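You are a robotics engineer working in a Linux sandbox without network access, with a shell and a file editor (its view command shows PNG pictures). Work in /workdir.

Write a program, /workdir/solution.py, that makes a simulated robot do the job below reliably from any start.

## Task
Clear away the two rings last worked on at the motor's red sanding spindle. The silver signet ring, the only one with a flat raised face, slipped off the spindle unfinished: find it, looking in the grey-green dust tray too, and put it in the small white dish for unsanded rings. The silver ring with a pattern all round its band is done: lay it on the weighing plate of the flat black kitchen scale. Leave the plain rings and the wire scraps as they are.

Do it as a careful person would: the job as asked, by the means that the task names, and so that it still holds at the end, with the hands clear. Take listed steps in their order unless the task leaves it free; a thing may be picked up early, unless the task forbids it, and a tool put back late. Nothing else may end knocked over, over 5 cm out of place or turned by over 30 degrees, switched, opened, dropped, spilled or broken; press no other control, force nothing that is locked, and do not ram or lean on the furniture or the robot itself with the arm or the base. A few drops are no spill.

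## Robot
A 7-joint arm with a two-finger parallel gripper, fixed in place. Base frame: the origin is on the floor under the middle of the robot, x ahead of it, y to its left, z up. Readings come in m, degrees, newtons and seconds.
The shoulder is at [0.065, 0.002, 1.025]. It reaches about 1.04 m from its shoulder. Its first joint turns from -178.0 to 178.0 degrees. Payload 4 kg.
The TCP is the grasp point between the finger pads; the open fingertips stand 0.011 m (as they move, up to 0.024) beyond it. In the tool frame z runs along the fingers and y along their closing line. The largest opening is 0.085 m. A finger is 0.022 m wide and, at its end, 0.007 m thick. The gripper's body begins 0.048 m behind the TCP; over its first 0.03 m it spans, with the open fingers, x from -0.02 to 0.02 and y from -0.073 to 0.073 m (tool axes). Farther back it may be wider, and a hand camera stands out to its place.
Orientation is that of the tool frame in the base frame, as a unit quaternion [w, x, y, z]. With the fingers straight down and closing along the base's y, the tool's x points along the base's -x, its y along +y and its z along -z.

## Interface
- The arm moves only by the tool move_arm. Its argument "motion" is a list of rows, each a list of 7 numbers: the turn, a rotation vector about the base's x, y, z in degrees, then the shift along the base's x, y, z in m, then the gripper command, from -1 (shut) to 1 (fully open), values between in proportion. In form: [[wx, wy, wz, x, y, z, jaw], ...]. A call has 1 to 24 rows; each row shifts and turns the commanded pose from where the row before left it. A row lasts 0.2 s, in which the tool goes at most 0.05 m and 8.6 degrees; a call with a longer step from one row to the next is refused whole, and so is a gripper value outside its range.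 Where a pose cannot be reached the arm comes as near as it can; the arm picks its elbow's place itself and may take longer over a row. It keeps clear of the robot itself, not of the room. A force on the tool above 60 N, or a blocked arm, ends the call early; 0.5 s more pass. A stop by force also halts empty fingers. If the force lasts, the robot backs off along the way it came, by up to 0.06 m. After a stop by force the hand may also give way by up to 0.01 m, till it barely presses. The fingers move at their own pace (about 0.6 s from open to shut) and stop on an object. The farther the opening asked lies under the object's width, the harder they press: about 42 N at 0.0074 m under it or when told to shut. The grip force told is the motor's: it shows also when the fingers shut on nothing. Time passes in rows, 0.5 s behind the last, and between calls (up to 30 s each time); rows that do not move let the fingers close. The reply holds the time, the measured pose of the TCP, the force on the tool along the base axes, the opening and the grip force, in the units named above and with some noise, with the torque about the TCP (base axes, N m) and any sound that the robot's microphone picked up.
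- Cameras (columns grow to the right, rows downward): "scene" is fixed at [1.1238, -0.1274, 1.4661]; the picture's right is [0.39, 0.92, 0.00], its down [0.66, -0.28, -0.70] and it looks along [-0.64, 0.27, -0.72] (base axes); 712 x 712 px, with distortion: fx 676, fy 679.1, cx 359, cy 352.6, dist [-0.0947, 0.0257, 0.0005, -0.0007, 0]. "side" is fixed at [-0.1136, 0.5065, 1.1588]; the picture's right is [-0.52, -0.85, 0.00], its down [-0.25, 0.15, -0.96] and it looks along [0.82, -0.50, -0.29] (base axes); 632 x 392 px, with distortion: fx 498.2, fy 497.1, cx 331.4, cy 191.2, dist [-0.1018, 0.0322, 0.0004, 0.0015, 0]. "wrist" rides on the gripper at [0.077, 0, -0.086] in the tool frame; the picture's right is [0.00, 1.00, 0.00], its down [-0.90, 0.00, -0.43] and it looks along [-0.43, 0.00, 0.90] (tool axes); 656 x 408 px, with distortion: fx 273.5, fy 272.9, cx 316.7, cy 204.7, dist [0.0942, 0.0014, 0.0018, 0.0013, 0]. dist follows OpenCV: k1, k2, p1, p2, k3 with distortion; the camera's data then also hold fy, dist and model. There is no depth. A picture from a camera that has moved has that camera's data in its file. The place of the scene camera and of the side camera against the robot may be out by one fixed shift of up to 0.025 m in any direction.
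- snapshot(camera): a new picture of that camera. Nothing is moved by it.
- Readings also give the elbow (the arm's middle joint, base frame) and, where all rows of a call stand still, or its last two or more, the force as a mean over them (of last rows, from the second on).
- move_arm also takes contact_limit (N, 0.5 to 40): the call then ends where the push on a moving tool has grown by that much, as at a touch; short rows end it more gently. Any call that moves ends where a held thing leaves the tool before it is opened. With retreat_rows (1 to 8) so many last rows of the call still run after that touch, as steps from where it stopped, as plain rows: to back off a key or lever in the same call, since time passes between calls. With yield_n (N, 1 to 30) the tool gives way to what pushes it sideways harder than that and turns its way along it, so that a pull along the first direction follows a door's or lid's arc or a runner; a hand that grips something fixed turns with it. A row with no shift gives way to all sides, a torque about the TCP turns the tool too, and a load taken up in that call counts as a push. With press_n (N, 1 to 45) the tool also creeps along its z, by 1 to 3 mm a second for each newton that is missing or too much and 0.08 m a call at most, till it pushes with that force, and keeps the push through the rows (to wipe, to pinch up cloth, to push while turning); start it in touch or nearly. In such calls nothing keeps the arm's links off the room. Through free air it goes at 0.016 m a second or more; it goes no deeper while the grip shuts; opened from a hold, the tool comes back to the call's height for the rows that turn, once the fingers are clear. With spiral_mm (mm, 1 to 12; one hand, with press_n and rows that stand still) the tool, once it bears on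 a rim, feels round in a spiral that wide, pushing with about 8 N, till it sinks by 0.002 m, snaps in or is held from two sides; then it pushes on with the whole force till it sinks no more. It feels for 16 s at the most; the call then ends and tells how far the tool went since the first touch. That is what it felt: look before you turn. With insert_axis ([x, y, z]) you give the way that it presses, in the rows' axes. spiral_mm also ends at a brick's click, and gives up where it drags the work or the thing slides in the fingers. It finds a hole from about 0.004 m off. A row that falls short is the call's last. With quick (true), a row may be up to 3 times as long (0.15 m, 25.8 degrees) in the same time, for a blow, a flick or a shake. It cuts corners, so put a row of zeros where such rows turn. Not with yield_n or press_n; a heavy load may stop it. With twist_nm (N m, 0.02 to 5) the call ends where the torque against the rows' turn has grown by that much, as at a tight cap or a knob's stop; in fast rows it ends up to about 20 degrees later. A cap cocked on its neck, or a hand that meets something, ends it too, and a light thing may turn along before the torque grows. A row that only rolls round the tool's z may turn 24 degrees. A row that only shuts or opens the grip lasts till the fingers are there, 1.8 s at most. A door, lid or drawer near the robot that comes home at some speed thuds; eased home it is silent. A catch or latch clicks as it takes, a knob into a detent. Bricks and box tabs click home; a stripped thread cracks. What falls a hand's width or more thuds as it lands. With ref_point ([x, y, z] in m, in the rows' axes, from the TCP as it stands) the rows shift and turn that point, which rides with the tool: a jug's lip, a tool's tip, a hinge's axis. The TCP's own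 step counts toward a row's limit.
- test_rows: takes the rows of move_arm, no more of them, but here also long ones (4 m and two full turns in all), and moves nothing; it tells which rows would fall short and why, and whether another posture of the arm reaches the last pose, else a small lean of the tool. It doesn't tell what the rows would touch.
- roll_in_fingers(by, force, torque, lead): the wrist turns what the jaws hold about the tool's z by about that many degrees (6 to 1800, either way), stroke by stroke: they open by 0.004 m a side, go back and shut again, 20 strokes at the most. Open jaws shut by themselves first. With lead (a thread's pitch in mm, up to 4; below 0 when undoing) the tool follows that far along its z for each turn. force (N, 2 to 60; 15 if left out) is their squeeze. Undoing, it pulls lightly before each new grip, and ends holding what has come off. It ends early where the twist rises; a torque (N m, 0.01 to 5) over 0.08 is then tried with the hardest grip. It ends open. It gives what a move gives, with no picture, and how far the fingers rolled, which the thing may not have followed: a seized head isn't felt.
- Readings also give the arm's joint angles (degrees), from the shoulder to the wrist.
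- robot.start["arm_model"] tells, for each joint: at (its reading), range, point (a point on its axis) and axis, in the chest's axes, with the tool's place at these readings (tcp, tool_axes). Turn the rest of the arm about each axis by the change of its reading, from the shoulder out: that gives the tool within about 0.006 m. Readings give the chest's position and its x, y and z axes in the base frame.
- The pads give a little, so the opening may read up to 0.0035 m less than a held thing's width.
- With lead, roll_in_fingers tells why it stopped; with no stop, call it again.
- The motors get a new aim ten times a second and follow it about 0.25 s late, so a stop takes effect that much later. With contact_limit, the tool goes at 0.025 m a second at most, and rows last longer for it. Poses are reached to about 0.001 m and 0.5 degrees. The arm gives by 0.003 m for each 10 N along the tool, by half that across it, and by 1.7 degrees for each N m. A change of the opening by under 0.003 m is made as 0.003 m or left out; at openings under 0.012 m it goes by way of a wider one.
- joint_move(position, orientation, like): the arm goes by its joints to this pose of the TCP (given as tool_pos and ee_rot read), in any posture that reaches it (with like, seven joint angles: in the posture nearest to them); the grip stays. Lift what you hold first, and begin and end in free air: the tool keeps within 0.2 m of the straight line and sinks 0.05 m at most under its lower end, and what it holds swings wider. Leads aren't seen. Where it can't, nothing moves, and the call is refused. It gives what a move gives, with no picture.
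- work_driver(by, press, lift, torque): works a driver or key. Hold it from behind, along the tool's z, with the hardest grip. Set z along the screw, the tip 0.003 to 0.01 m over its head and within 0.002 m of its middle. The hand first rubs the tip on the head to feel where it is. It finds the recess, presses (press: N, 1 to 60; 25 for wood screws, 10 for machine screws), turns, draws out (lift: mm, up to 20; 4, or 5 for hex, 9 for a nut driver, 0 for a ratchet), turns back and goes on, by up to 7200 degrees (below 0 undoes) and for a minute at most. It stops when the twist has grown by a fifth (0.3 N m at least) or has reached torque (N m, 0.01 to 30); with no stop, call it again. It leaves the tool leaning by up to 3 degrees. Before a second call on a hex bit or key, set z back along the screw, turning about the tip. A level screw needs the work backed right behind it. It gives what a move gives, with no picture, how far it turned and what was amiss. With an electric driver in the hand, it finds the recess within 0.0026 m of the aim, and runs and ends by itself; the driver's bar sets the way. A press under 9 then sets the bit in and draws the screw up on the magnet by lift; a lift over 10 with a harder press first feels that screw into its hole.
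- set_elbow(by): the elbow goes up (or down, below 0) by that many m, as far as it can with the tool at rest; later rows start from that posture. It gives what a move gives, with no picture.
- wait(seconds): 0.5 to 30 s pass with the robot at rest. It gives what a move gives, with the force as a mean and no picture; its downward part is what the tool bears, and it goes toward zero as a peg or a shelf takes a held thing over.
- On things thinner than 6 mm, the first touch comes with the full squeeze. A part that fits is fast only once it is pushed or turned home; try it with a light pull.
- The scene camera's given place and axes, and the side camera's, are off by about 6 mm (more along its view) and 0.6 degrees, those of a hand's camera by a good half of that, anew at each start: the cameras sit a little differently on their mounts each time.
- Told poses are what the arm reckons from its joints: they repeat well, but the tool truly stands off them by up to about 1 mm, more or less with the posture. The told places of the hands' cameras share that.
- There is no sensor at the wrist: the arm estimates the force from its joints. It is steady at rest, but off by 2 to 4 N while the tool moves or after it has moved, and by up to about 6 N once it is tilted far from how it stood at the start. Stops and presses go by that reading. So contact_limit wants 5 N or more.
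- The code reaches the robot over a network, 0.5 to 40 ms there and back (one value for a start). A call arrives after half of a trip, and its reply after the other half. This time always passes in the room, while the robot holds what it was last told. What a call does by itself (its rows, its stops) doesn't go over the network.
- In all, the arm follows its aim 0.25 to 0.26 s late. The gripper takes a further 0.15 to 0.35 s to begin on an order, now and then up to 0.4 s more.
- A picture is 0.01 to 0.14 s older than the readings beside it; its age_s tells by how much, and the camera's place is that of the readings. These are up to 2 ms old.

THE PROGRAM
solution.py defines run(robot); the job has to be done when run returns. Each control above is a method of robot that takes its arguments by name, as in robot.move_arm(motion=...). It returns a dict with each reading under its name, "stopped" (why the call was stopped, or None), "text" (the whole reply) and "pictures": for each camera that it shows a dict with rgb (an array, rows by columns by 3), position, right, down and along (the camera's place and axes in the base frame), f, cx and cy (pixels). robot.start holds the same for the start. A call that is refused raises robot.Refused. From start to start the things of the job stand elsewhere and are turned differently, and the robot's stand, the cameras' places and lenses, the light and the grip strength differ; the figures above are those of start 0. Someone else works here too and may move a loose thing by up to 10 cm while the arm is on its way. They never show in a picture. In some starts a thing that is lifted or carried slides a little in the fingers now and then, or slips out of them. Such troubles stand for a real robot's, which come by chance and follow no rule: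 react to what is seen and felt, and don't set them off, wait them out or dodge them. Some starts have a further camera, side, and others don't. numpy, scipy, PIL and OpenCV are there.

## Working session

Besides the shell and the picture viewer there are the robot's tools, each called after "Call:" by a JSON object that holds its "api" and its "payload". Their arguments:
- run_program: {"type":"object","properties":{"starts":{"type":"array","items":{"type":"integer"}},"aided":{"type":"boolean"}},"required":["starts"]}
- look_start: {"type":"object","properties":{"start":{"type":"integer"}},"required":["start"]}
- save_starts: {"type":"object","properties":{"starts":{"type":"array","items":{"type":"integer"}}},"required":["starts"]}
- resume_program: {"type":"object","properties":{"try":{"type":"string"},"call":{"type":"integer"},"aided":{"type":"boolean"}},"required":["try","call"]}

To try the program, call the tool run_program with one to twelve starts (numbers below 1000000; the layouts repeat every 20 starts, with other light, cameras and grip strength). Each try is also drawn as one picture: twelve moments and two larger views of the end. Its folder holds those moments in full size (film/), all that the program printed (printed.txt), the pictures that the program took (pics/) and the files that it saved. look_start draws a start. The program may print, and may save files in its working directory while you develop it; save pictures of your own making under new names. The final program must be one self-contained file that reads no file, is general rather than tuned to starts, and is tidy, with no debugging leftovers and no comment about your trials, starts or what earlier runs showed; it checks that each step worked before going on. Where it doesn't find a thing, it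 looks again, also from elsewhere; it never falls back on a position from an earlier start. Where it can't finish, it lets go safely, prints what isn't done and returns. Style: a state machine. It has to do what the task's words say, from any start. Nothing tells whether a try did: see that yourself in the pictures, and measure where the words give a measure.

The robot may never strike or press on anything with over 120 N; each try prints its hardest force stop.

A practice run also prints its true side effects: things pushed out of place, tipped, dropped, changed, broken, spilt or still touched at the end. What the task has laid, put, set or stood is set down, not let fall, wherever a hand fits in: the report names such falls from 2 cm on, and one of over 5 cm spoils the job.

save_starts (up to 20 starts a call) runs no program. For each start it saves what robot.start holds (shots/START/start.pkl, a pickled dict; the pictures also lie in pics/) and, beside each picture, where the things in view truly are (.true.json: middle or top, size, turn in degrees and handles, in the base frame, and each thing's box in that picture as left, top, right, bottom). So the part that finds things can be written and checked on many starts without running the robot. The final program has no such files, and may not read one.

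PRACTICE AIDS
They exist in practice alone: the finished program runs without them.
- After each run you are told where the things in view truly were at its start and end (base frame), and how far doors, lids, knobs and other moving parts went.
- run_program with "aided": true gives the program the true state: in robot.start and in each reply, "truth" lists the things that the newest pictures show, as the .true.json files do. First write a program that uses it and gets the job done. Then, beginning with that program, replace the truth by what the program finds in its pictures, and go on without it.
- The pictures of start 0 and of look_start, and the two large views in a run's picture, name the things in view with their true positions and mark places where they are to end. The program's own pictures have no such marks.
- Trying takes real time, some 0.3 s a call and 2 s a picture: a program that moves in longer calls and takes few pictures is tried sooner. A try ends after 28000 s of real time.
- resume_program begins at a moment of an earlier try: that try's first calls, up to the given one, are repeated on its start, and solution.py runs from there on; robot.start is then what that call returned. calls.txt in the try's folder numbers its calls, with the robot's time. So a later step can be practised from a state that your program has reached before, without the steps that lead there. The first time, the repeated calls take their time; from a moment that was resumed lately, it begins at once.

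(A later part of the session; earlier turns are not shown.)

Call:
{"api": "run_program", "payload": {"starts": [0], "aided": true}}

```text
start 0: the program ran to its end; ended at 17 s after 11 calls; force stops 0; side effects: none; picture: runs/002_start0/film.png
truly, at the start (base frame, m): large polished silver signet ring middle [0.589, 0.42, 0.77], turned -90.0 degrees; casting dish middle [0.804, 0.074, 0.769], turned -7.0 degrees; large patterned polished silver ring middle [0.52, 0.3, 0.767], turned -90.0 degrees; kitchen scale pan top [0.558, -0.061, 0.778], turned -94.0 degrees; kitchen scale tare button middle [0.45, -0.109, 0.779], slid to -0.0 (shut 0.0, open 0.002); kitchen scale middle [0.54, -0.06, 0.769], turned -94.0 degrees; paint brush middle [0.515, 0.105, 0.768], turned 6.0 degrees; mid-size wide plain cast silver ring middle [0.532, 0.237, 0.765], turned -90.0 degrees; mid-size wide plain polished silver ring middle [0.506, 0.247, 0.766], turned 147.0 degrees; mid-size wide plain polished silver ring middle [0.505, 0.259, 0.772], turned -167.0 degrees
truly, at the end (base frame, m): large polished silver signet ring middle [0.589, 0.42, 0.77], turned -90.0 degrees; casting dish middle [0.804, 0.074, 0.769], turned -7.0 degrees; large patterned polished silver ring middle [0.52, 0.3, 0.767], turned -90.0 degrees; kitchen scale pan top [0.558, -0.061, 0.778], turned -94.0 degrees; paint brush middle [0.515, 0.105, 0.768], turned 6.0 degrees; mid-size wide plain cast silver ring middle [0.532, 0.237, 0.765], turned -90.0 degrees; mid-size wide plain polished silver ring middle [0.505, 0.259, 0.772], turned -167.0 degrees; mid-size wide plain polished silver ring middle [0.506, 0.247, 0.766], turned 147.0 degrees; small narrow plain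 cast silver ring middle [0.553, 0.296, 0.765], turned -90.0 degrees; brown wire scrap middle [0.593, 0.309, 0.762], turned -90.0 degrees; red polishing mop middle [0.685, 0.294, 0.769], turned -90.0 degrees; kitchen scale middle [0.54, -0.06, 0.769], turned -94.0 degrees; upper newspaper sheet middle [0.59, 0.368, 0.761], its own corners [[0.394, 0.535, 0.761], [0.402, 0.191, 0.765], [0.787, 0.2, 0.764], [0.778, 0.545, 0.766]], 100% lying open; small narrow plain cast silver ring middle [0.452, 0.392, 0.764], turned -90.0 degrees; lower newspaper sheet middle [0.592, 0.39, 0.76], its own corners [[0.395, 0.541, 0.76], [0.42, 0.212, 0.76], [0.789, 0.239, 0.761], [0.764, 0.568, 0.761]], 100% lying open; sanding spindle middle [0.511, 0.468, 0.845], turned to 0.0 degrees (shut 0.0, open 360.0)
truly, parts that move: kitchen scale tare button slides from 0 (shut) to 2 (open) mm: -0 at the start, -0 to -0 on the way, -0 at the end; sanding spindle turns from 0 (shut) to 360 (open) degrees: 0 at the start, 0 to 0 on the way, 0 at the end
go [0.45 0.1  1.08] -> [0.4503, 0.099, 1.08] rot err 0.16 None 2.1 [] [140.2, -34.8, 89.8, 87.5, 34.8, 92.1, 131.0] [0.4, 0.4, -0.1]
time_s: 2.1
tool_pos: [0.4503, 0.099, 1.08]
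ee_rot: [0.001, 0.001, 1.0, 0.0]
contact_force: [0.4, 0.4, -0.1]
ft_torque: [0.01, 0.05, 0.02]
grip_width: 0.0853
grip_force: 0.0
joint angles: [140.2, -34.8, 89.8, 87.5, 34.8, 92.1, 131.0]
elbow: [0.248, -0.141, 1.374]
joints allow a turn about the tool's z of: [340.0, -70.0]
chest position: [0.0001, -0.0001, 1.0248]
chest axes: [[1.0, 0.0, 0.0], [0.0, 1.0, 0.0], [0.0, 0.0, 1.0]]
dict_keys(['stopped', 'text', 'time_s', 'tool_pos', 'ee_rot', 'contact_force', 'ft_torque', 'grip_width', 'grip_force', 'joint angles', 'elbow', "joints allow a turn about the tool's z of", 'chest position', 'chest axes', 'truth', 'pictures'])
go [0.63   0.1    1.0696] -> [0.574, 0.0991, 1.0715] rot err 7.98 None 4.3 [] [175.3, -49.3, 137.2, 36.2, 25.2, 117.3, 158.3] [-0.4, -0.1, -0.5]
go [0.5906 0.35   0.9996] -> [0.5625, 0.1606, 1.0538] rot err 8.1 None 5.5 [] [175.3, -55.3, 111.0, 40.5, 41.5, 117.5, 142.2] [0.6, -0.7, 0.1]
taken
go [0.4895 0.3    0.9068] -> [0.4618, 0.1118, 0.9612] rot err 8.14 None 7.9 [] [141.7, -37.1, 96.9, 108.3, 46.5, 67.2, 119.7] [-0.4, -0.1, -0.3]
go [0.5196 0.3    0.8435] -> [0.4913, 0.1119, 0.8974] rot err 8.03 None 9.0 [] [148.1, -43.9, 106.4, 109.3, 55.0, 61.2, 116.1] [-0.4, -0.4, 0.0]
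go [0.5077 0.3    0.8248] -> [0.4801, 0.1125, 0.8796] rot err 8.24 None 10.5 [] [153.8, -30.9, 119.2, 132.0, 89.0, 37.7, 77.5] [0.2, 0.2, -0.8]
go [0.4895 0.3    0.9068] -> [0.4614, 0.1118, 0.9605] rot err 8.38 None 11.9 [] [141.1, -37.7, 95.8, 108.9, 47.4, 67.1, 119.0] [-0.1, -0.5, -0.3]
go [0.6324 0.4192 0.9368] -> [0.5185, 0.161, 0.973] rot err 106.1 None 14.8 [] [161.0, -81.7, 53.7, 90.8, 79.8, 117.5, 175.5] [0.4, -0.1, 0.8]
go [0.598  0.4198 0.8646] -> [0.4843, 0.1622, 0.9017] rot err 106.1 None 15.7 [] [153.4, -79.2, 69.0, 104.4, 75.1, 99.1, 171.1] [-0.2, 1.1, 0.2]
go [0.6324 0.4192 0.9368] -> [0.5185, 0.1609, 0.9728] rot err 106.27 None 17.0 [] [160.9, -81.7, 53.8, 90.8, 79.7, 117.4, 175.5] [-0.6, 0.3, 0.0]
```

```bash
cd /workdir; ls -R runs/002_start0 | head -40; cat runs/002_start0/calls.txt | cut -c1-300; python3 -c "
import pickle
for l in pickle.load(open('runs/002_start0/log.pkl','rb'))[:3]: print(l['tag'],l.keys(),l['text'])
"
```

```text
runs/002_start0:
calls.txt
film
film.png
log.pkl
pics
printed.txt
solution.py

runs/002_start0/film:
00_0s.png
01_0s.png
02_5s.png
03_5s.png
04_5s.png
05_10s.png
06_10s.png
07_16s.png
08_16s.png
09_16s.png
10_17s.png
11_17s.png

runs/002_start0/pics:
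000_scene.json
000_scene.png
000_side.json
000_side.png
000_wrist.json
000_wrist.png
005_wrist.json
005_wrist.png
1 2.1 s move_arm
2 4.3 s move_arm
3 5.5 s move_arm
4 5.5 s snapshot
5 7.9 s move_arm
6 9.0 s move_arm
7 10.5 s move_arm
8 11.9 s move_arm
9 14.8 s move_arm
10 15.7 s move_arm
11 17.0 s move_arm
s1 dict_keys(['tag', 'stopped', 'text', 'time_s', 'tool_pos', 'ee_rot', 'contact_force', 'ft_torque', 'grip_width', 'grip_force', 'joint angles', 'elbow', 'out of reach, approached as far as the arm can', "joints allow a turn about the tool's z of", 'chest position', 'chest axes', 'truth', 'pictures']) time_s: 4.3
tool_pos: [0.574, 0.0991, 1.0715]
ee_rot: [-0.148, 0.0, 0.989, 0.001]
contact_force: [-0.4, -0.1, -0.5]
ft_torque: [-0.03, -0.13, 0.02]
grip_width: 0.0853
grip_force: 0.1
joint angles: [175.3, -49.3, 137.2, 36.2, 25.2, 117.3, 158.3]
elbow: [0.377, -0.0101, 1.3021]
out of reach, approached as far as the arm can: row 4 (row 4: joint 1, 6 at its end (1 is at the shoulder); short by 0.02 m and 3.0 degrees)
joints allow a turn about the tool's z of: [330.0, -10.0]
chest position: [0.0001, -0.0001, 1.0248]
chest axes: [[1.0, 0.0, 0.0], [0.0, 1.0, 0.0], [0.0, 0.0, 1.0]]
s2 dict_keys(['tag', 'stopped', 'text', 'time_s', 'tool_pos', 'ee_rot', 'contact_force', 'ft_torque', 'grip_width', 'grip_force', 'joint angles', 'elbow', 'out of reach, approached as far as the arm can', "joints allow a turn about the tool's z of", 'chest position', 'chest axes', 'truth', 'pictures']) time_s: 5.5
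tool_pos: [0.5625, 0.1606, 1.0538]
ee_rot: [-0.147, 0.0, 0.989, 0.003]
contact_force: [0.6, -0.7, 0.1]
ft_torque: [0.11, 0.02, -0.02]
grip_width: 0.0853
grip_force: 0.0
joint angles: [175.3, -55.3, 111.0, 40.5, 41.5, 117.5, 142.2]
elbow: [0.4029, -0.0139, 1.2691]
out of reach, approached as far as the arm can: row 2 (row 2: joint 1, 6 at its end (1 is at the shoulder); short by 0.022 m and 0.0 degrees)
joints allow a turn about the tool's z of: [310.0, -30.0]
chest position: [0.0001, -0.0001, 1.0248]
chest axes: [[1.0, 0.0, 0.0], [0.0, 1.0, 0.0], [0.0, 0.0, 1.0]]
s2b dict_keys(['tag', 'stopped', 'text', 'taken', 'truth', 'pictures']) taken
```

View /workdir/runs/002_start0/film.png

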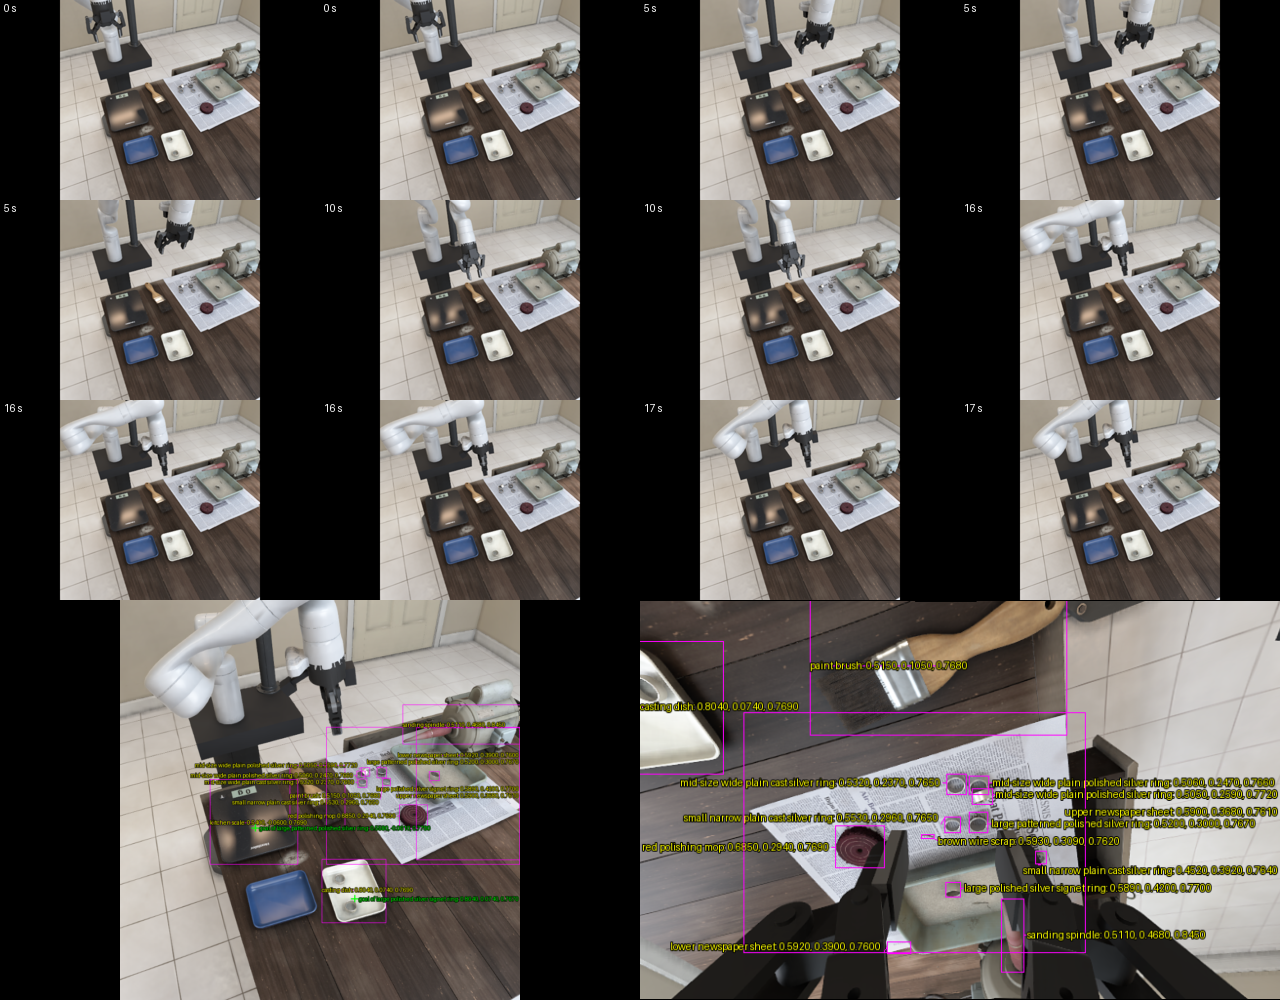

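```bash
cd /workdir; python3 - <<'E'
import pickle,numpy as np
for i in range(20):
    s=pickle.load(open(f'shots/{i}/start.pkl','rb'))
    w=s['pictures']['wrist']
    print(i,s['tool_pos'],s['joint angles'],s['elbow'],w['f'],w['fy'],w['cx'],w['cy'],w['dist'],np.round(w['position']-s['tool_pos'],4),w['along'])
E
python3 -c "
import cv2,numpy as np
ims=[cv2.imread(f'/workdir/shots/{i}/pics/000_wrist.png') for i in range(1,13)]
cv2.imwrite('/workdir/v/w.png',np.vstack([np.hstack(ims[k:k+3]) for k in range(0,12,3)]))
"
```

```text
0 [0.4153, -0.0529, 1.0779] [111.1, -38.9, 75.8, 94.9, 37.6, 94.9, 144.6] [0.1631, -0.2379, 1.3559] 273.5 272.9 316.7 204.7 [0.0942 0.0014 0.0018 0.0013 0.    ] [-0.0778  0.0013  0.0862] [ 0.4302 -0.0011 -0.9027]
1 [0.537, -0.087, 1.0186] [16.9, 29.1, 44.9, 80.2, -20.4, 78.8, -151.8] [0.262, 0.0541, 1.3901] 273.5 272.9 316.7 204.7 [0.0942 0.0014 0.0018 0.0013 0.    ] [-0.0759  0.0004  0.086 ] [ 0.432  -0.0019 -0.9019]
2 [0.4891, -0.2364, 1.0193] [-7.0, 28.2, 36.0, 78.6, -16.6, 78.5, -136.8] [0.2602, -0.031, 1.3941] 273.5 272.9 316.7 204.7 [0.0942 0.0014 0.0018 0.0013 0.    ] [-0.076   0.0009  0.0866] [ 4.293e-01  6.000e-04 -9.032e-01]
3 [0.455, -0.0995, 1.054] [10.7, 14.7, 32.8, 89.9, -8.1, 77.7, -157.1] [0.1698, 0.0142, 1.431] 273.5 272.9 316.7 204.7 [0.0942 0.0014 0.0018 0.0013 0.    ] [-0.0775  0.001   0.0859] [ 0.4296 -0.     -0.903 ]
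4 [0.4854, -0.2442, 1.0608] [-9.1, 26.9, 35.1, 72.3, -15.1, 85.3, -137.5] [0.2499, -0.037, 1.3979] 273.5 272.9 316.7 204.7 [0.0942 0.0014 0.0018 0.0013 0.    ] [-0.0769  0.0012  0.0866] [ 4.304e-01 -4.000e-04 -9.026e-01]
5 [0.4007, -0.2289, 1.0988] [-13.9, 13.8, 26.8, 82.0, -6.2, 85.7, -139.3] [0.1582, -0.031, 1.433] 273.5 272.9 316.7 204.7 [0.0942 0.0014 0.0018 0.0013 0.    ] [-0.076   0.0003  0.0862] [ 0.4288  0.0025 -0.9034]
6 [0.4294, 0.1636, 1.0941] [-18.4, 22.8, -63.2, 81.9, 20.3, 87.6, 136.2] [0.207, -0.0581, 1.4151] 273.5 272.9 316.7 204.7 [0.0942 0.0014 0.0018 0.0013 0.    ] [-0.0776 -0.0007  0.0862] [ 4.301e-01 -1.000e-04 -9.028e-01]
7 [0.3458, 0.2509, 1.0125] [31.5, 12.6, -11.8, 99.0, 2.7, 68.8, 135.9] [0.14, 0.0419, 1.4357] 273.5 272.9 316.7 204.7 [0.0942 0.0014 0.0018 0.0013 0.    ] [-0.0776  0.0006  0.0868] [ 4.283e-01 -6.000e-04 -9.037e-01]
8 [0.5109, -0.0587, 1.0122] [38.4, 44.4, 88.9, 87.7, -44.4, 90.9, -130.7] [0.3019, 0.1759, 1.321] 273.5 272.9 316.7 204.7 [0.0942 0.0014 0.0018 0.0013 0.    ] [-0.0762 -0.0007  0.0863] [ 4.302e-01 -1.000e-04 -9.028e-01]
9 [0.423, 0.1807, 1.0256] [-1.2, 18.4, -37.2, 92.3, 11.5, 73.1, 142.1] [0.189, -0.01, 1.425] 273.5 272.9 316.7 204.7 [0.0942 0.0014 0.0018 0.0013 0.    ] [-0.0768  0.0013  0.0863] [ 4.298e-01 -9.000e-04 -9.029e-01]
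10 [0.4096, -0.2089, 1.0945] [-11.7, 13.2, 25.4, 83.3, -5.7, 84.7, -143.0] [0.1561, -0.026, 1.4339] 273.5 272.9 316.7 204.7 [0.0942 0.0014 0.0018 0.0013 0.    ] [-0.0761 -0.0012  0.0865] [ 4.305e-01 -4.000e-04 -9.025e-01]
11 [0.3371, 0.3127, 1.0361] [46.2, 15.9, -2.7, 89.6, 0.8, 74.5, 131.0] [0.144, 0.0791, 1.429] 273.5 272.9 316.7 204.7 [0.0942 0.0014 0.0018 0.0013 0.    ] [-0.0749 -0.0006  0.0866] [ 4.290e-01 -3.000e-04 -9.033e-01]
12 [0.4856, -0.243, 1.0166] [-7.8, 28.4, 36.0, 78.8, -16.6, 78.1, -136.1] [0.261, -0.0339, 1.3928] 273.5 272.9 316.7 204.7 [0.0942 0.0014 0.0018 0.0013 0.    ] [-0.0783  0.0008  0.0868] [ 0.4286 -0.0016 -0.9035]
13 [0.5415, -0.0501, 1.009] [21.0, 29.3, 44.2, 81.6, -20.5, 77.2, -156.1] [0.258, 0.0679, 1.39] 273.5 272.9 316.7 204.7 [0.0942 0.0014 0.0018 0.0013 0.    ] [-0.0753  0.0009  0.0865] [ 4.320e-01 -1.000e-04 -9.019e-01]
14 [0.4517, -0.0864, 1.0956] [16.4, 13.2, 37.9, 84.6, -8.1, 85.0, -158.6] [0.158, 0.0221, 1.434] 273.5 272.9 316.7 204.7 [0.0942 0.0014 0.0018 0.0013 0.    ] [-0.0778 -0.0007  0.0864] [ 4.308e-01 -5.000e-04 -9.024e-01]
15 [0.2561, 0.3818, 1.0651] [61.1, 16.6, -2.0, 83.3, 0.6, 80.2, 116.8] [0.1229, 0.102, 1.4281] 273.5 272.9 316.7 204.7 [0.0942 0.0014 0.0018 0.0013 0.    ] [-0.078  -0.0014  0.0865] [ 4.304e-01  6.000e-04 -9.026e-01]
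16 [0.4384, 0.2129, 1.0498] [4.3, 21.5, -36.4, 83.6, 12.8, 79.1, 138.8] [0.2109, 0.0051, 1.4181] 273.5 272.9 316.7 204.7 [0.0942 0.0014 0.0018 0.0013 0.    ] [-0.0757 -0.0014  0.0866] [ 0.4283 -0.001  -0.9037]
17 [0.5435, 0.2514, 1.0005] [13.0, 37.2, -28.3, 66.5, 16.9, 80.1, 140.9] [0.307, 0.0499, 1.3621] 273.5 272.9 316.7 204.7 [0.0942 0.0014 0.0018 0.0013 0.    ] [-0.0771 -0.0011  0.0864] [ 0.4299  0.0019 -0.9029]
18 [0.218, 0.4049, 1.0447] [67.3, 17.8, -1.7, 85.3, 0.5, 76.8, 111.0] [0.1141, 0.1161, 1.4261] 273.5 272.9 316.7 204.7 [0.0942 0.0014 0.0018 0.0013 0.    ] [-0.0777  0.0014  0.0865] [ 4.312e-01 -4.000e-04 -9.022e-01]
19 [0.4984, -0.006, 1.0254] [-41.1, 33.8, -68.1, 85.8, 31.4, 81.6, 151.9] [0.226, -0.1579, 1.3781] 273.5 272.9 316.7 204.7 [0.0942 0.0014 0.0018 0.0013 0.    ] [-0.0766  0.0014  0.0862] [ 4.302e-01 -1.000e-04 -9.028e-01]
```

View /workdir/v/w.png

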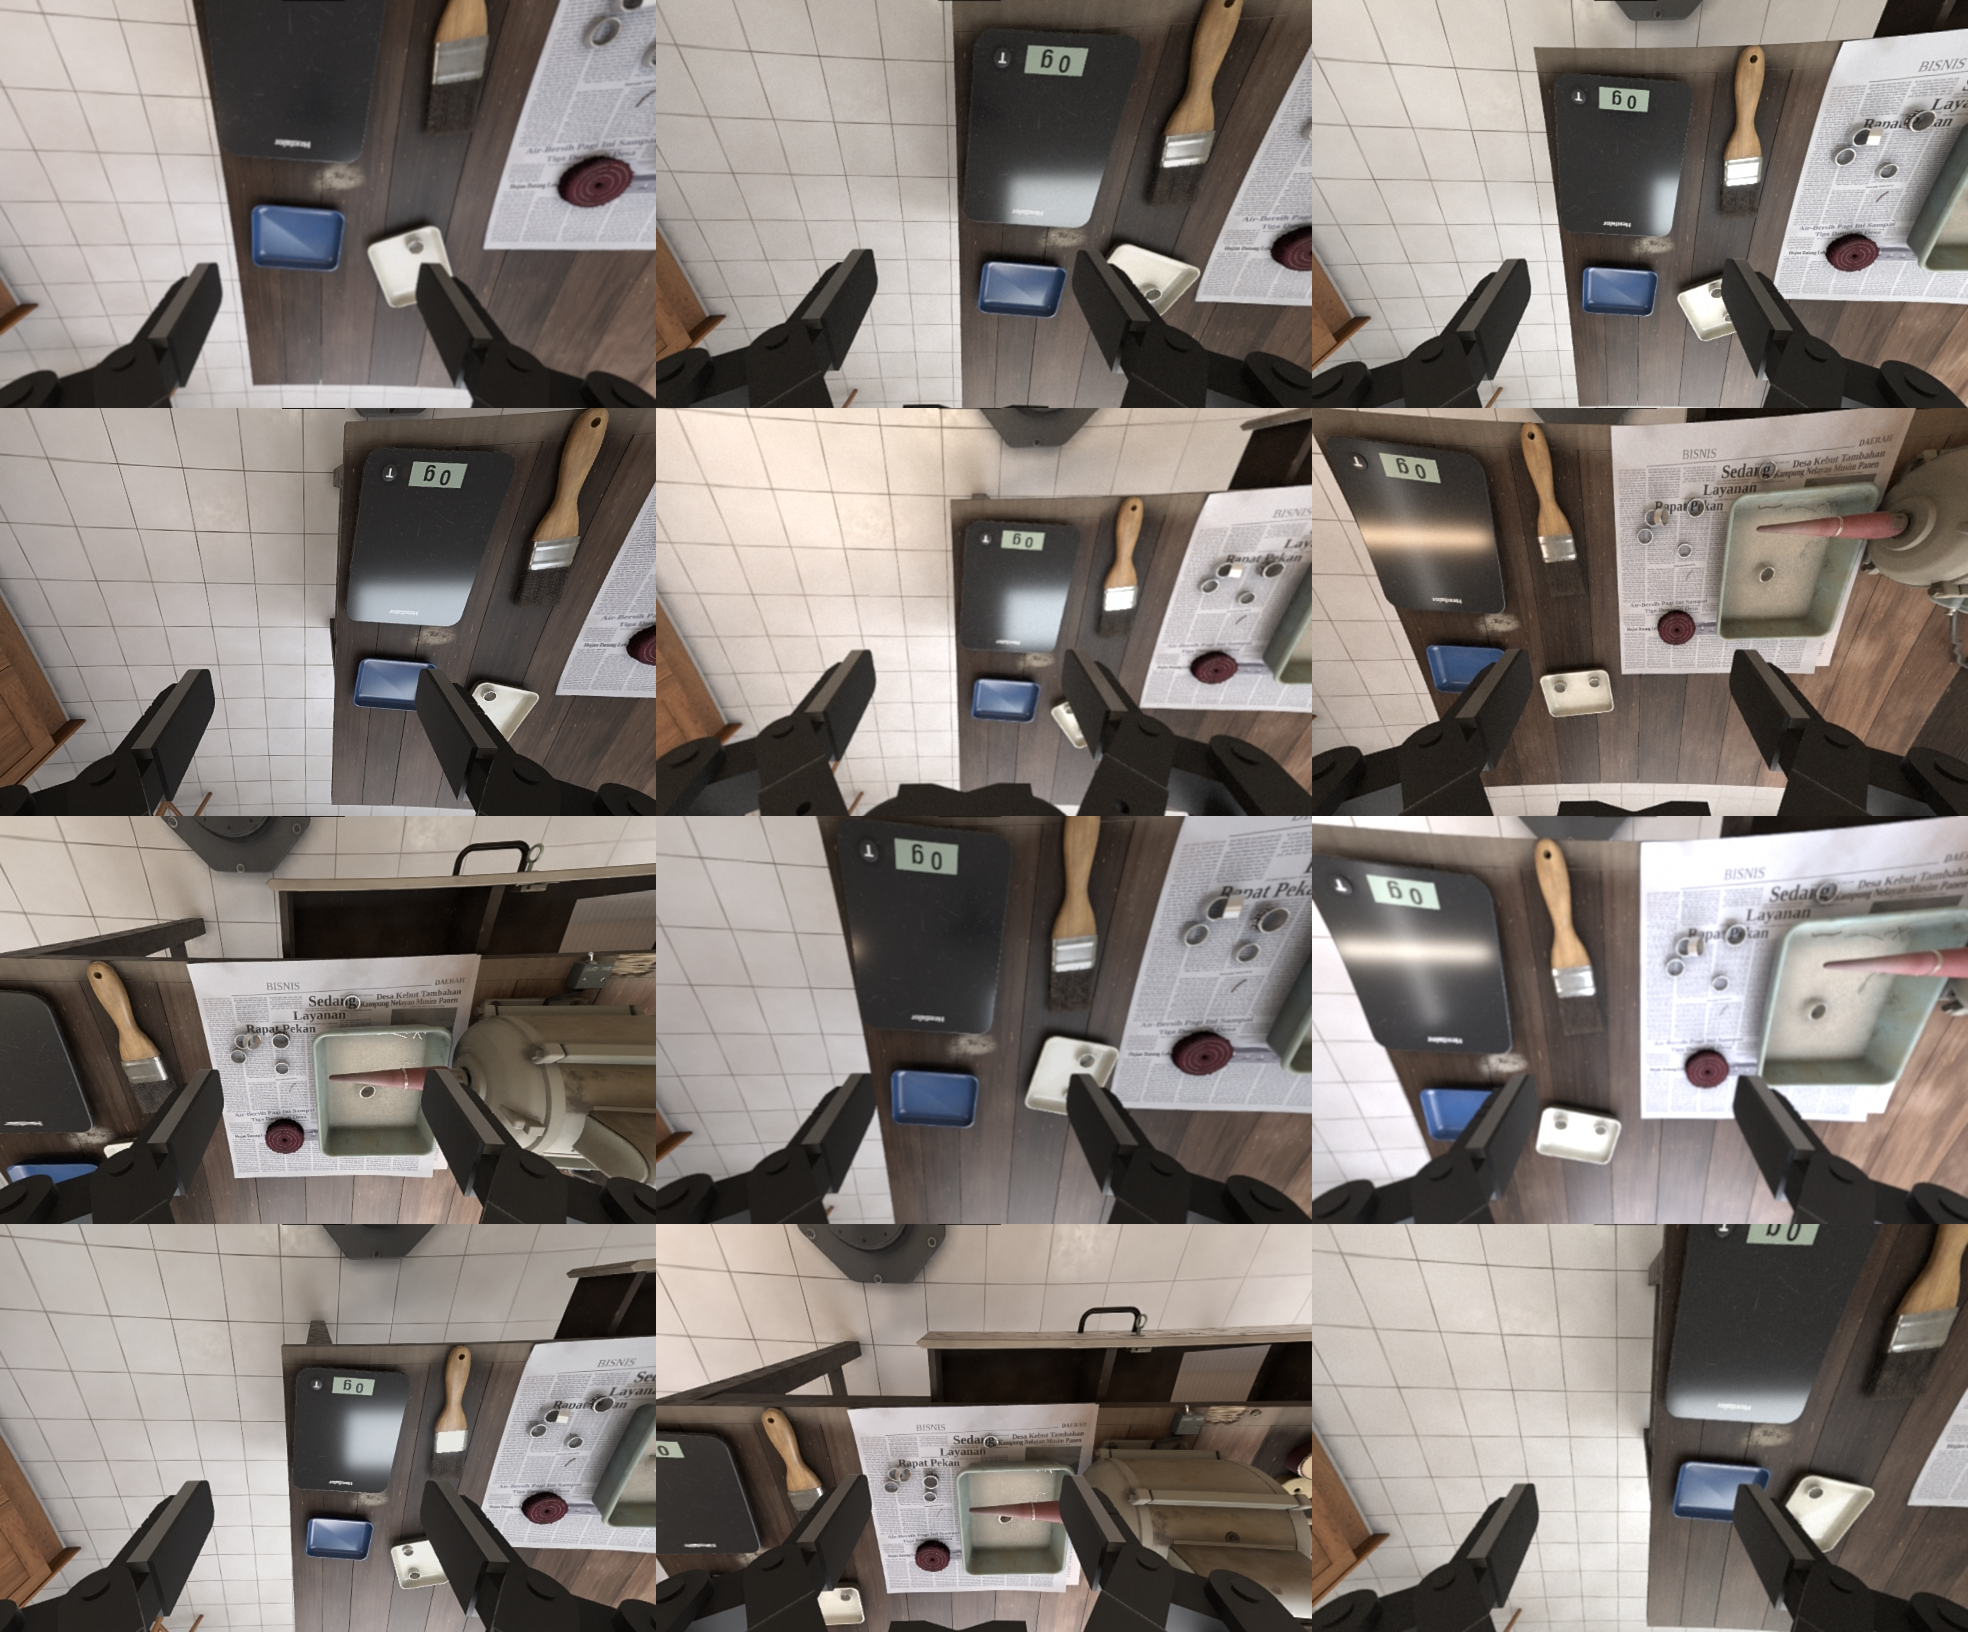

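```bash
cd /workdir; cat > base.py <<'E'
import numpy as np, cv2, pickle, time
from scipy.spatial.transform import Rotation as Rot
DOWN=np.array([[1.,0,0],[0,-1,0],[0,0,-1]])
def q2R(q): return Rot.from_quat([q[1],q[2],q[3],q[0]]).as_matrix()
def R2q(R):
    q=Rot.from_matrix(R).as_quat(); return [float(q[3]),float(q[0]),float(q[1]),float(q[2])]
def ori(yaw,pitch=0):
    "yaw: side on which the camera stands; pitch>0 points the fingers towards that side"
    return Rot.from_euler('z',yaw,degrees=True).as_matrix()@Rot.from_euler('y',-pitch,degrees=True).as_matrix()@DOWN
CAM=np.array([0.077,0,-0.086]); ALONG=np.array([-0.43,0,0.903])
class Arm:
    def __init__(s,robot):
        s.r=robot; s.last=robot.start; s.sync(); s.jaw=1.; s.log=[]
    def sync(s):
        s.p=np.array(s.last['tool_pos']); s.R=q2R(s.last['ee_rot'])
    def rep(s,p,R):
        print('go',np.round(p,4),'err',np.round((np.array(s.last['tool_pos'])-p)*1000,1),'rot',np.round(np.degrees(Rot.from_matrix(R@q2R(s.last['ee_rot']).T).magnitude()),2),s.last['stopped'],s.last['time_s'],s.last['joint angles'],s.last['contact_force'],s.last['grip_width'],[v for k,v in s.last.items() if 'reach' in k])
    def home(s,p,R):
        az=np.degrees(np.arctan2(p[1],p[0]))
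        s.last=s.r.joint_move(position=[float(x) for x in p],orientation=R2q(R),like=[az,20,0,85,0,70,0])
        s.rep(p,R); s.sync()
    def go(s,p,R=None,jaw=None,step=0.045,hold=0,**kw):
        R=s.R if R is None else R
        if jaw is not None: s.jaw=jaw
        d=np.array(p)-s.p; w=Rot.from_matrix(R@s.R.T).as_rotvec(degrees=True)
        n=int(max(1,np.ceil(np.linalg.norm(d)/step),np.ceil(np.linalg.norm(w)/8.4)))
        rows=[[*(w/n),*(d/n),s.jaw]]*n+[[0,0,0,0,0,0,s.jaw]]*hold
        bad=False
        for i in range(0,len(rows),24):
            s.last=s.r.move_arm(motion=[[float(x) for x in r] for r in rows[i:i+24]],**kw)
            if s.last['stopped'] or any('reach' in k for k in s.last): bad=True; break
        s.p=np.array(p,float); s.R=R
        s.rep(p,R)
        if bad: s.sync()
        return s.last
    def look(s,target,dist,yaw,pitch,**kw):
        R=ori(yaw,pitch); c=np.array(target)-dist*(R@ALONG); return s.go(c-R@CAM,R,**kw)
    def snap(s,tag,cam='wrist'):
        r=s.r.snapshot(camera=cam)
        s.log.append(dict(tag=tag,pic=r['pictures'][cam],truth=r.get('truth'),state={k:v for k,v in s.last.items() if k not in('pictures','truth')}))
        return r['pictures'][cam]
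    def save(s): pickle.dump(s.log,open('log.pkl','wb'))
E
cat > exp1.py <<'E'
def run(robot):
    a=Arm(robot)
    T={t['name']:t for t in robot.start['truth']}
    sg=np.array(T['large polished silver signet ring']['centre']); pt=np.array(T['large patterned polished silver ring']['centre'])
    a.home([0.5,0.1,1.1],ori(0,20)); print(a.last['text']); a.snap('h')
    a.look([0.56,0.0,0.76],0.40,0,20,hold=2); a.snap('s1')
    a.look([0.52,0.33,0.76],0.36,0,20,hold=2); a.snap('s2')
    a.go([pt[0],pt[1],0.9],ori(0),hold=2); a.snap('p1')
    a.go([pt[0],pt[1],0.83],ori(0),hold=2,jaw=0); a.snap('p2')
    a.go([pt[0],pt[1]-0.01,0.80],ori(0),hold=2,jaw=0); a.snap('p3'); a.snap('p3','scene'); a.snap('p3','side')
    a.go([pt[0],pt[1],0.9],ori(0),hold=2)
    a.go([sg[0],sg[1],0.92],ori(0),hold=2); a.snap('g1')
    a.go([sg[0],sg[1],0.84],ori(0),hold=2); a.snap('g2')
    a.go([sg[0],sg[1],0.80],ori(0),hold=2); a.snap('g3'); a.snap('g3','scene'); a.snap('g3','side')
    a.go([sg[0],sg[1],0.92],ori(0),hold=2)
    a.save()
E
cat base.py exp1.py > solution.py
```

```text
(no output)
```

Call:
{"api": "run_program", "payload": {"starts": [0,1], "aided": true}}

```text
start 0: the program ran to its end; ended at 25 s after 24 calls; force stops 0; side effects: none; picture: runs/003_start0/film.png
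truly, at the start (base frame, m): large polished silver signet ring middle [0.589, 0.42, 0.77], turned -90.0 degrees; casting dish middle [0.804, 0.074, 0.769], turned -7.0 degrees; large patterned polished silver ring middle [0.52, 0.3, 0.767], turned -90.0 degrees; kitchen scale pan top [0.558, -0.061, 0.778], turned -94.0 degrees; kitchen scale tare button middle [0.45, -0.109, 0.779], slid to -0.0 (shut 0.0, open 0.002); kitchen scale middle [0.54, -0.06, 0.769], turned -94.0 degrees; paint brush middle [0.515, 0.105, 0.768], turned 6.0 degrees; mid-size wide plain cast silver ring middle [0.532, 0.237, 0.765], turned -90.0 degrees; mid-size wide plain polished silver ring middle [0.506, 0.247, 0.766], turned 147.0 degrees; mid-size wide plain polished silver ring middle [0.505, 0.259, 0.772], turned -167.0 degrees
truly, at the end (base frame, m): large polished silver signet ring middle [0.589, 0.42, 0.77], turned -90.0 degrees; casting dish middle [0.804, 0.074, 0.769], turned -7.0 degrees; large patterned polished silver ring middle [0.52, 0.3, 0.767], turned -90.0 degrees; kitchen scale pan top [0.558, -0.061, 0.778], turned -94.0 degrees; sanding spindle middle [0.511, 0.468, 0.845], turned to 0.0 degrees (shut 0.0, open 360.0); dust tray middle [0.579, 0.429, 0.783], turned -87.0 degrees; lower newspaper sheet middle [0.592, 0.39, 0.76], its own corners [[0.395, 0.541, 0.76], [0.42, 0.212, 0.76], [0.789, 0.239, 0.761], [0.764, 0.568, 0.761]], 100% lying open; wire scrap middle [0.555, 0.478, 0.765], turned -90.0 degrees; upper newspaper sheet middle [0.59, 0.368, 0.761], its own corners [[0.394, 0.535, 0.761], [0.402, 0.191, 0.765], [0.787, 0.2, 0.764], [0.778, 0.545, 0.766]], 100% lying open; brown wire scrap middle [0.495, 0.407, 0.765], turned -90.0 degrees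; wire scrap middle [0.5, 0.448, 0.765], turned -90.0 degrees; brown wire scrap middle [0.593, 0.309, 0.762], turned -90.0 degrees; small narrow plain cast silver ring middle [0.553, 0.296, 0.765], turned -90.0 degrees; small narrow plain cast silver ring middle [0.452, 0.392, 0.764], turned -90.0 degrees; red polishing mop middle [0.685, 0.294, 0.769], turned -90.0 degrees; mid-size wide plain polished silver ring middle [0.505, 0.259, 0.772], turned -169.0 degrees
truly, parts that move: kitchen scale tare button slides from 0 (shut) to 2 (open) mm: -0 at the start, -0 to -0 on the way, -0 at the end; sanding spindle turns from 0 (shut) to 360 (open) degrees: 0 at the start, 0 to 0 on the way, 0 at the end
go [0.5 0.1 1.1] err [0.2 0.1 0.1] rot 0.26 None 8.9 [21.8, 5.1, 6.1, 94.6, 5.3, 61.1, -17.5] [-0.4, -0.8, 0.0] 0.0853 []
time_s: 8.9
tool_pos: [0.5002, 0.1001, 1.1001]
ee_rot: [-0.002, 0.985, 0.001, 0.174]
contact_force: [-0.4, -0.8, 0.0]
ft_torque: [0.11, -0.15, 0.07]
grip_width: 0.0853
grip_force: 0.0
joint angles: [21.8, 5.1, 6.1, 94.6, 5.3, 61.1, -17.5]
elbow: [0.0981, 0.0089, 1.4439]
chest position: [0.0001, -0.0001, 1.0248]
chest axes: [[1.0, 0.0, 0.0], [0.0, 1.0, 0.0], [0.0, 0.0, 1.0]]
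go [0.5551 0.     1.0511] err [-0.4 -0.6 -0.3] rot 0.12 None 10.5 [4.9, 12.1, 6.5, 95.5, -2.1, 52.5, 2.2] [-0.3, 0.2, -1.7] 0.0853 []
go [0.5113 0.33   1.0113] err [-0.8 -0.6 -0.9] rot 0.12 None 13.0 [44.0, 25.4, 0.7, 83.9, 16.1, 57.0, -50.6] [-0.1, -0.8, -0.4] 0.0853 []
go [0.52 0.3  0.9 ] err [-0.2 -0.5 -0.1] rot 0.43 None 14.6 [30.5, 39.9, -4.5, 76.5, 3.4, 64.0, -35.6] [0.4, -0.1, 0.7] 0.0853 []
go [0.52 0.3  0.83] err [-0.5 -1.  -0.7] rot 0.49 None 16.4 [30.8, 44.9, -4.0, 81.2, 3.8, 54.3, -36.0] [-0.1, 0.2, -0.1] 0.0423 []
go [0.52 0.29 0.8 ] err [-0.3 -0.9 -0.1] rot 0.49 None 17.6 [30.0, 46.8, -3.8, 83.8, 4.0, 49.8, -35.3] [0.8, 1.3, -0.2] 0.0423 []
go [0.52 0.3  0.9 ] err [-0.9 -0.5 -0.2] rot 0.49 None 19.2 [30.8, 39.8, -4.1, 76.7, 3.2, 63.9, -35.5] [-0.5, 0.5, -0.8] 0.0423 []
go [0.589 0.42  0.92 ] err [-0.3 -0.7 -0.2] rot 0.49 None 21.0 [37.7, 59.6, -2.8, 32.1, 2.6, 88.7, -39.3] [-0.6, -1.6, -0.1] 0.0423 []
go [0.589 0.42  0.84 ] err [-1.  -1.3 -0.5] rot 0.49 None 22.4 [37.6, 61.9, -2.7, 41.9, 2.7, 76.6, -39.6] [-0.9, 0.0, 0.5] 0.0423 []
go [0.589 0.42  0.8  ] err [-0.5 -0.7 -0.2] rot 0.49 None 23.5 [37.6, 64.2, -2.6, 44.3, 2.7, 71.9, -39.6] [-1.0, -0.2, -0.3] 0.0423 []
go [0.589 0.42  0.92 ] err [-0.5 -0.5  0. ] rot 0.49 None 25.2 [37.8, 59.5, -2.4, 32.2, 2.3, 88.6, -39.2] [-0.9, 0.7, 1.2] 0.0423 []

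start 1: the program ran to its end; ended at 24 s after 24 calls; force stops 0; side effects: none; picture: runs/003_start1/film.png
truly, at the start (base frame, m): large polished silver signet ring middle [0.489, 0.37, 0.77], turned -90.0 degrees; casting dish middle [0.715, 0.051, 0.769], turned -158.0 degrees; large patterned polished silver ring middle [0.38, 0.248, 0.767], turned -117.0 degrees; kitchen scale pan top [0.458, -0.111, 0.778], turned -94.0 degrees; kitchen scale middle [0.44, -0.11, 0.769], turned -94.0 degrees; dish for sanded rings middle [0.665, -0.115, 0.769], turned -95.0 degrees; paint brush middle [0.415, 0.055, 0.768], turned 6.0 degrees; kitchen scale tare button middle [0.35, -0.159, 0.779], slid to -0.0 (shut 0.0, open 0.002); large wide plain cast silver ring middle [0.68, 0.053, 0.769], turned -145.0 degrees; small narrow plain cast silver ring middle [0.739, 0.079, 0.768], turned 81.0 degrees; mid-size wide plain cast silver ring middle [0.432, 0.187, 0.765], turned -90.0 degrees; mid-size wide plain polished silver ring middle [0.406, 0.197, 0.766], turned 147.0 degrees; mid-size wide plain polished silver ring middle [0.405, 0.209, 0.772], turned -167.0 degrees; red polishing mop middle [0.585, 0.244, 0.769], turned -90.0 degrees; small narrow plain cast silver ring middle [0.453, 0.246, 0.765], turned -90.0 degrees; brown wire scrap middle [0.493, 0.259, 0.762], turned -90.0 degrees
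truly, at the end (base frame, m): large polished silver signet ring middle [0.489, 0.37, 0.77], turned -90.0 degrees; casting dish middle [0.715, 0.051, 0.769], turned -158.0 degrees; large patterned polished silver ring middle [0.38, 0.248, 0.767], turned -117.0 degrees; kitchen scale pan top [0.458, -0.111, 0.778], turned -94.0 degrees; sanding spindle middle [0.411, 0.418, 0.845], turned to 0.0 degrees (shut 0.0, open 360.0); dust tray middle [0.479, 0.379, 0.783], turned -87.0 degrees; lower newspaper sheet middle [0.492, 0.34, 0.76], its own corners [[0.295, 0.491, 0.76], [0.32, 0.162, 0.76], [0.688, 0.189, 0.761], [0.664, 0.518, 0.761]], 100% lying open; wire scrap middle [0.455, 0.428, 0.765], turned -90.0 degrees; upper newspaper sheet middle [0.49, 0.318, 0.761], its own corners [[0.293, 0.485, 0.761], [0.302, 0.141, 0.765], [0.687, 0.15, 0.764], [0.678, 0.495, 0.766]], 100% lying open; brown wire scrap middle [0.395, 0.357, 0.765], turned -90.0 degrees; wire scrap middle [0.4, 0.398, 0.765], turned -90.0 degrees; wire scrap middle [0.398, 0.435, 0.765], turned -90.0 degrees; brown wire scrap middle [0.493, 0.259, 0.762], turned -90.0 degrees; small narrow plain cast silver ring middle [0.453, 0.246, 0.765], turned -90.0 degrees; small narrow plain cast silver ring middle [0.352, 0.342, 0.764], turned -90.0 degrees; red polishing mop middle [0.585, 0.244, 0.769], turned -90.0 degrees
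truly, parts that move: kitchen scale tare button slides from 0 (shut) to 2 (open) mm: -0 at the start, -0 to -0 on the way, -0 at the end; sanding spindle turns from 0 (shut) to 360 (open) degrees: 0 at the start, 0 to 0 on the way, 0 at the end
go [0.5 0.1 1.1] err [ 0.   0.6 -0.2] rot 0.17 None 7.4 [20.9, 5.2, 5.0, 94.5, 5.6, 61.1, -17.8] [-2.3, -1.3, 0.9] 0.0851 []
time_s: 7.4
tool_pos: [0.5, 0.1006, 1.0998]
ee_rot: [-0.001, 0.985, 0.001, 0.174]
contact_force: [-2.3, -1.3, 0.9]
ft_torque: [0.15, -0.23, 0.2]
grip_width: 0.0851
grip_force: 0.1
joint angles: [20.9, 5.2, 5.0, 94.5, 5.6, 61.1, -17.8]
elbow: [0.0981, 0.009, 1.4443]
chest position: [0.0002, 0.0001, 1.0249]
chest axes: [[1.0, 0.0, 0.0], [0.0, 1.0, 0.0], [0.0, 0.0, 1.0]]
go [0.5551 0.     1.0511] err [-0.2 -0.8  0.2] rot 0.12 None 9.0 [4.5, 12.1, 6.1, 95.3, -2.3, 52.7, 2.3] [-2.1, 0.8, 0.7] 0.0851 []
go [0.5113 0.33   1.0113] err [-0.3 -0.3  0.1] rot 0.17 None 11.5 [43.9, 25.4, 0.4, 83.6, 16.1, 57.4, -50.7] [-1.7, -0.9, -0.2] 0.0851 []
go [0.38  0.248 0.9  ] err [-0.2 -1.3  0.5] rot 0.0 None 13.4 [33.6, 23.1, -5.3, 107.1, 2.8, 49.9, -40.3] [0.1, 0.0, 0.6] 0.0851 []
go [0.38  0.248 0.83 ] err [-0.1 -1.   0. ] rot 0.41 None 15.2 [34.2, 30.6, -4.5, 111.6, 3.7, 38.3, -41.0] [-0.2, 0.9, 0.4] 0.0425 []
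go [0.38  0.238 0.8  ] err [-0.3 -1.4 -0.5] rot 0.41 None 16.4 [33.4, 33.8, -4.0, 114.2, 4.2, 32.6, -40.3] [-0.3, 1.4, 2.6] 0.0425 []
go [0.38  0.248 0.9  ] err [-0.4 -0.9 -0.6] rot 0.11 None 17.9 [33.7, 23.2, -5.1, 107.1, 2.6, 49.9, -40.2] [0.0, -0.8, 0.3] 0.0425 []
go [0.489 0.37  0.92 ] err [-0.4 -1.1 -0.3] rot 0.16 None 19.6 [38.4, 40.8, -4.2, 70.8, 2.9, 68.7, -42.7] [-1.4, -0.1, 1.6] 0.0425 []
go [0.489 0.37  0.84 ] err [-0.3 -1.  -0.2] rot 0.16 None 21.0 [38.6, 45.9, -3.8, 76.7, 3.2, 57.6, -42.9] [-0.6, 0.0, 0.2] 0.0425 []
go [0.489 0.37  0.8  ] err [-0.3 -1.3 -0.3] rot 0.16 None 22.1 [38.7, 49.1, -3.5, 78.6, 3.3, 52.5, -43.0] [-0.5, 1.5, 1.5] 0.0425 []
go [0.489 0.37  0.92 ] err [-0.4 -1.1  0.3] rot 0.11 None 23.7 [38.6, 40.7, -3.8, 70.8, 2.6, 68.6, -42.5] [-2.1, -0.1, 0.7] 0.0425 []
```

```bash
cd /workdir; cat > mont.py <<'E'
import sys,pickle,cv2,numpy as np
def montage(ims,cols,path):
    h=max(i.shape[0] for i in ims); w=max(i.shape[1] for i in ims)
    ims=[cv2.copyMakeBorder(i,0,h-i.shape[0],0,w-i.shape[1],cv2.BORDER_CONSTANT) for i in ims]
    while len(ims)%cols: ims.append(np.zeros_like(ims[0]))
    cv2.imwrite(path,np.vstack([np.hstack(ims[k:k+cols]) for k in range(0,len(ims),cols)]))
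if __name__=='__main__':
    L=pickle.load(open(sys.argv[1]+'/log.pkl','rb'))
    ims=[l['pic']['rgb'][:,:,::-1].copy() for l in L if l['pic']['rgb'].shape[1]==656]
    montage(ims,3,'v/m.png')
E
python3 mont.py runs/003_start0
```

```text
(no output)
```

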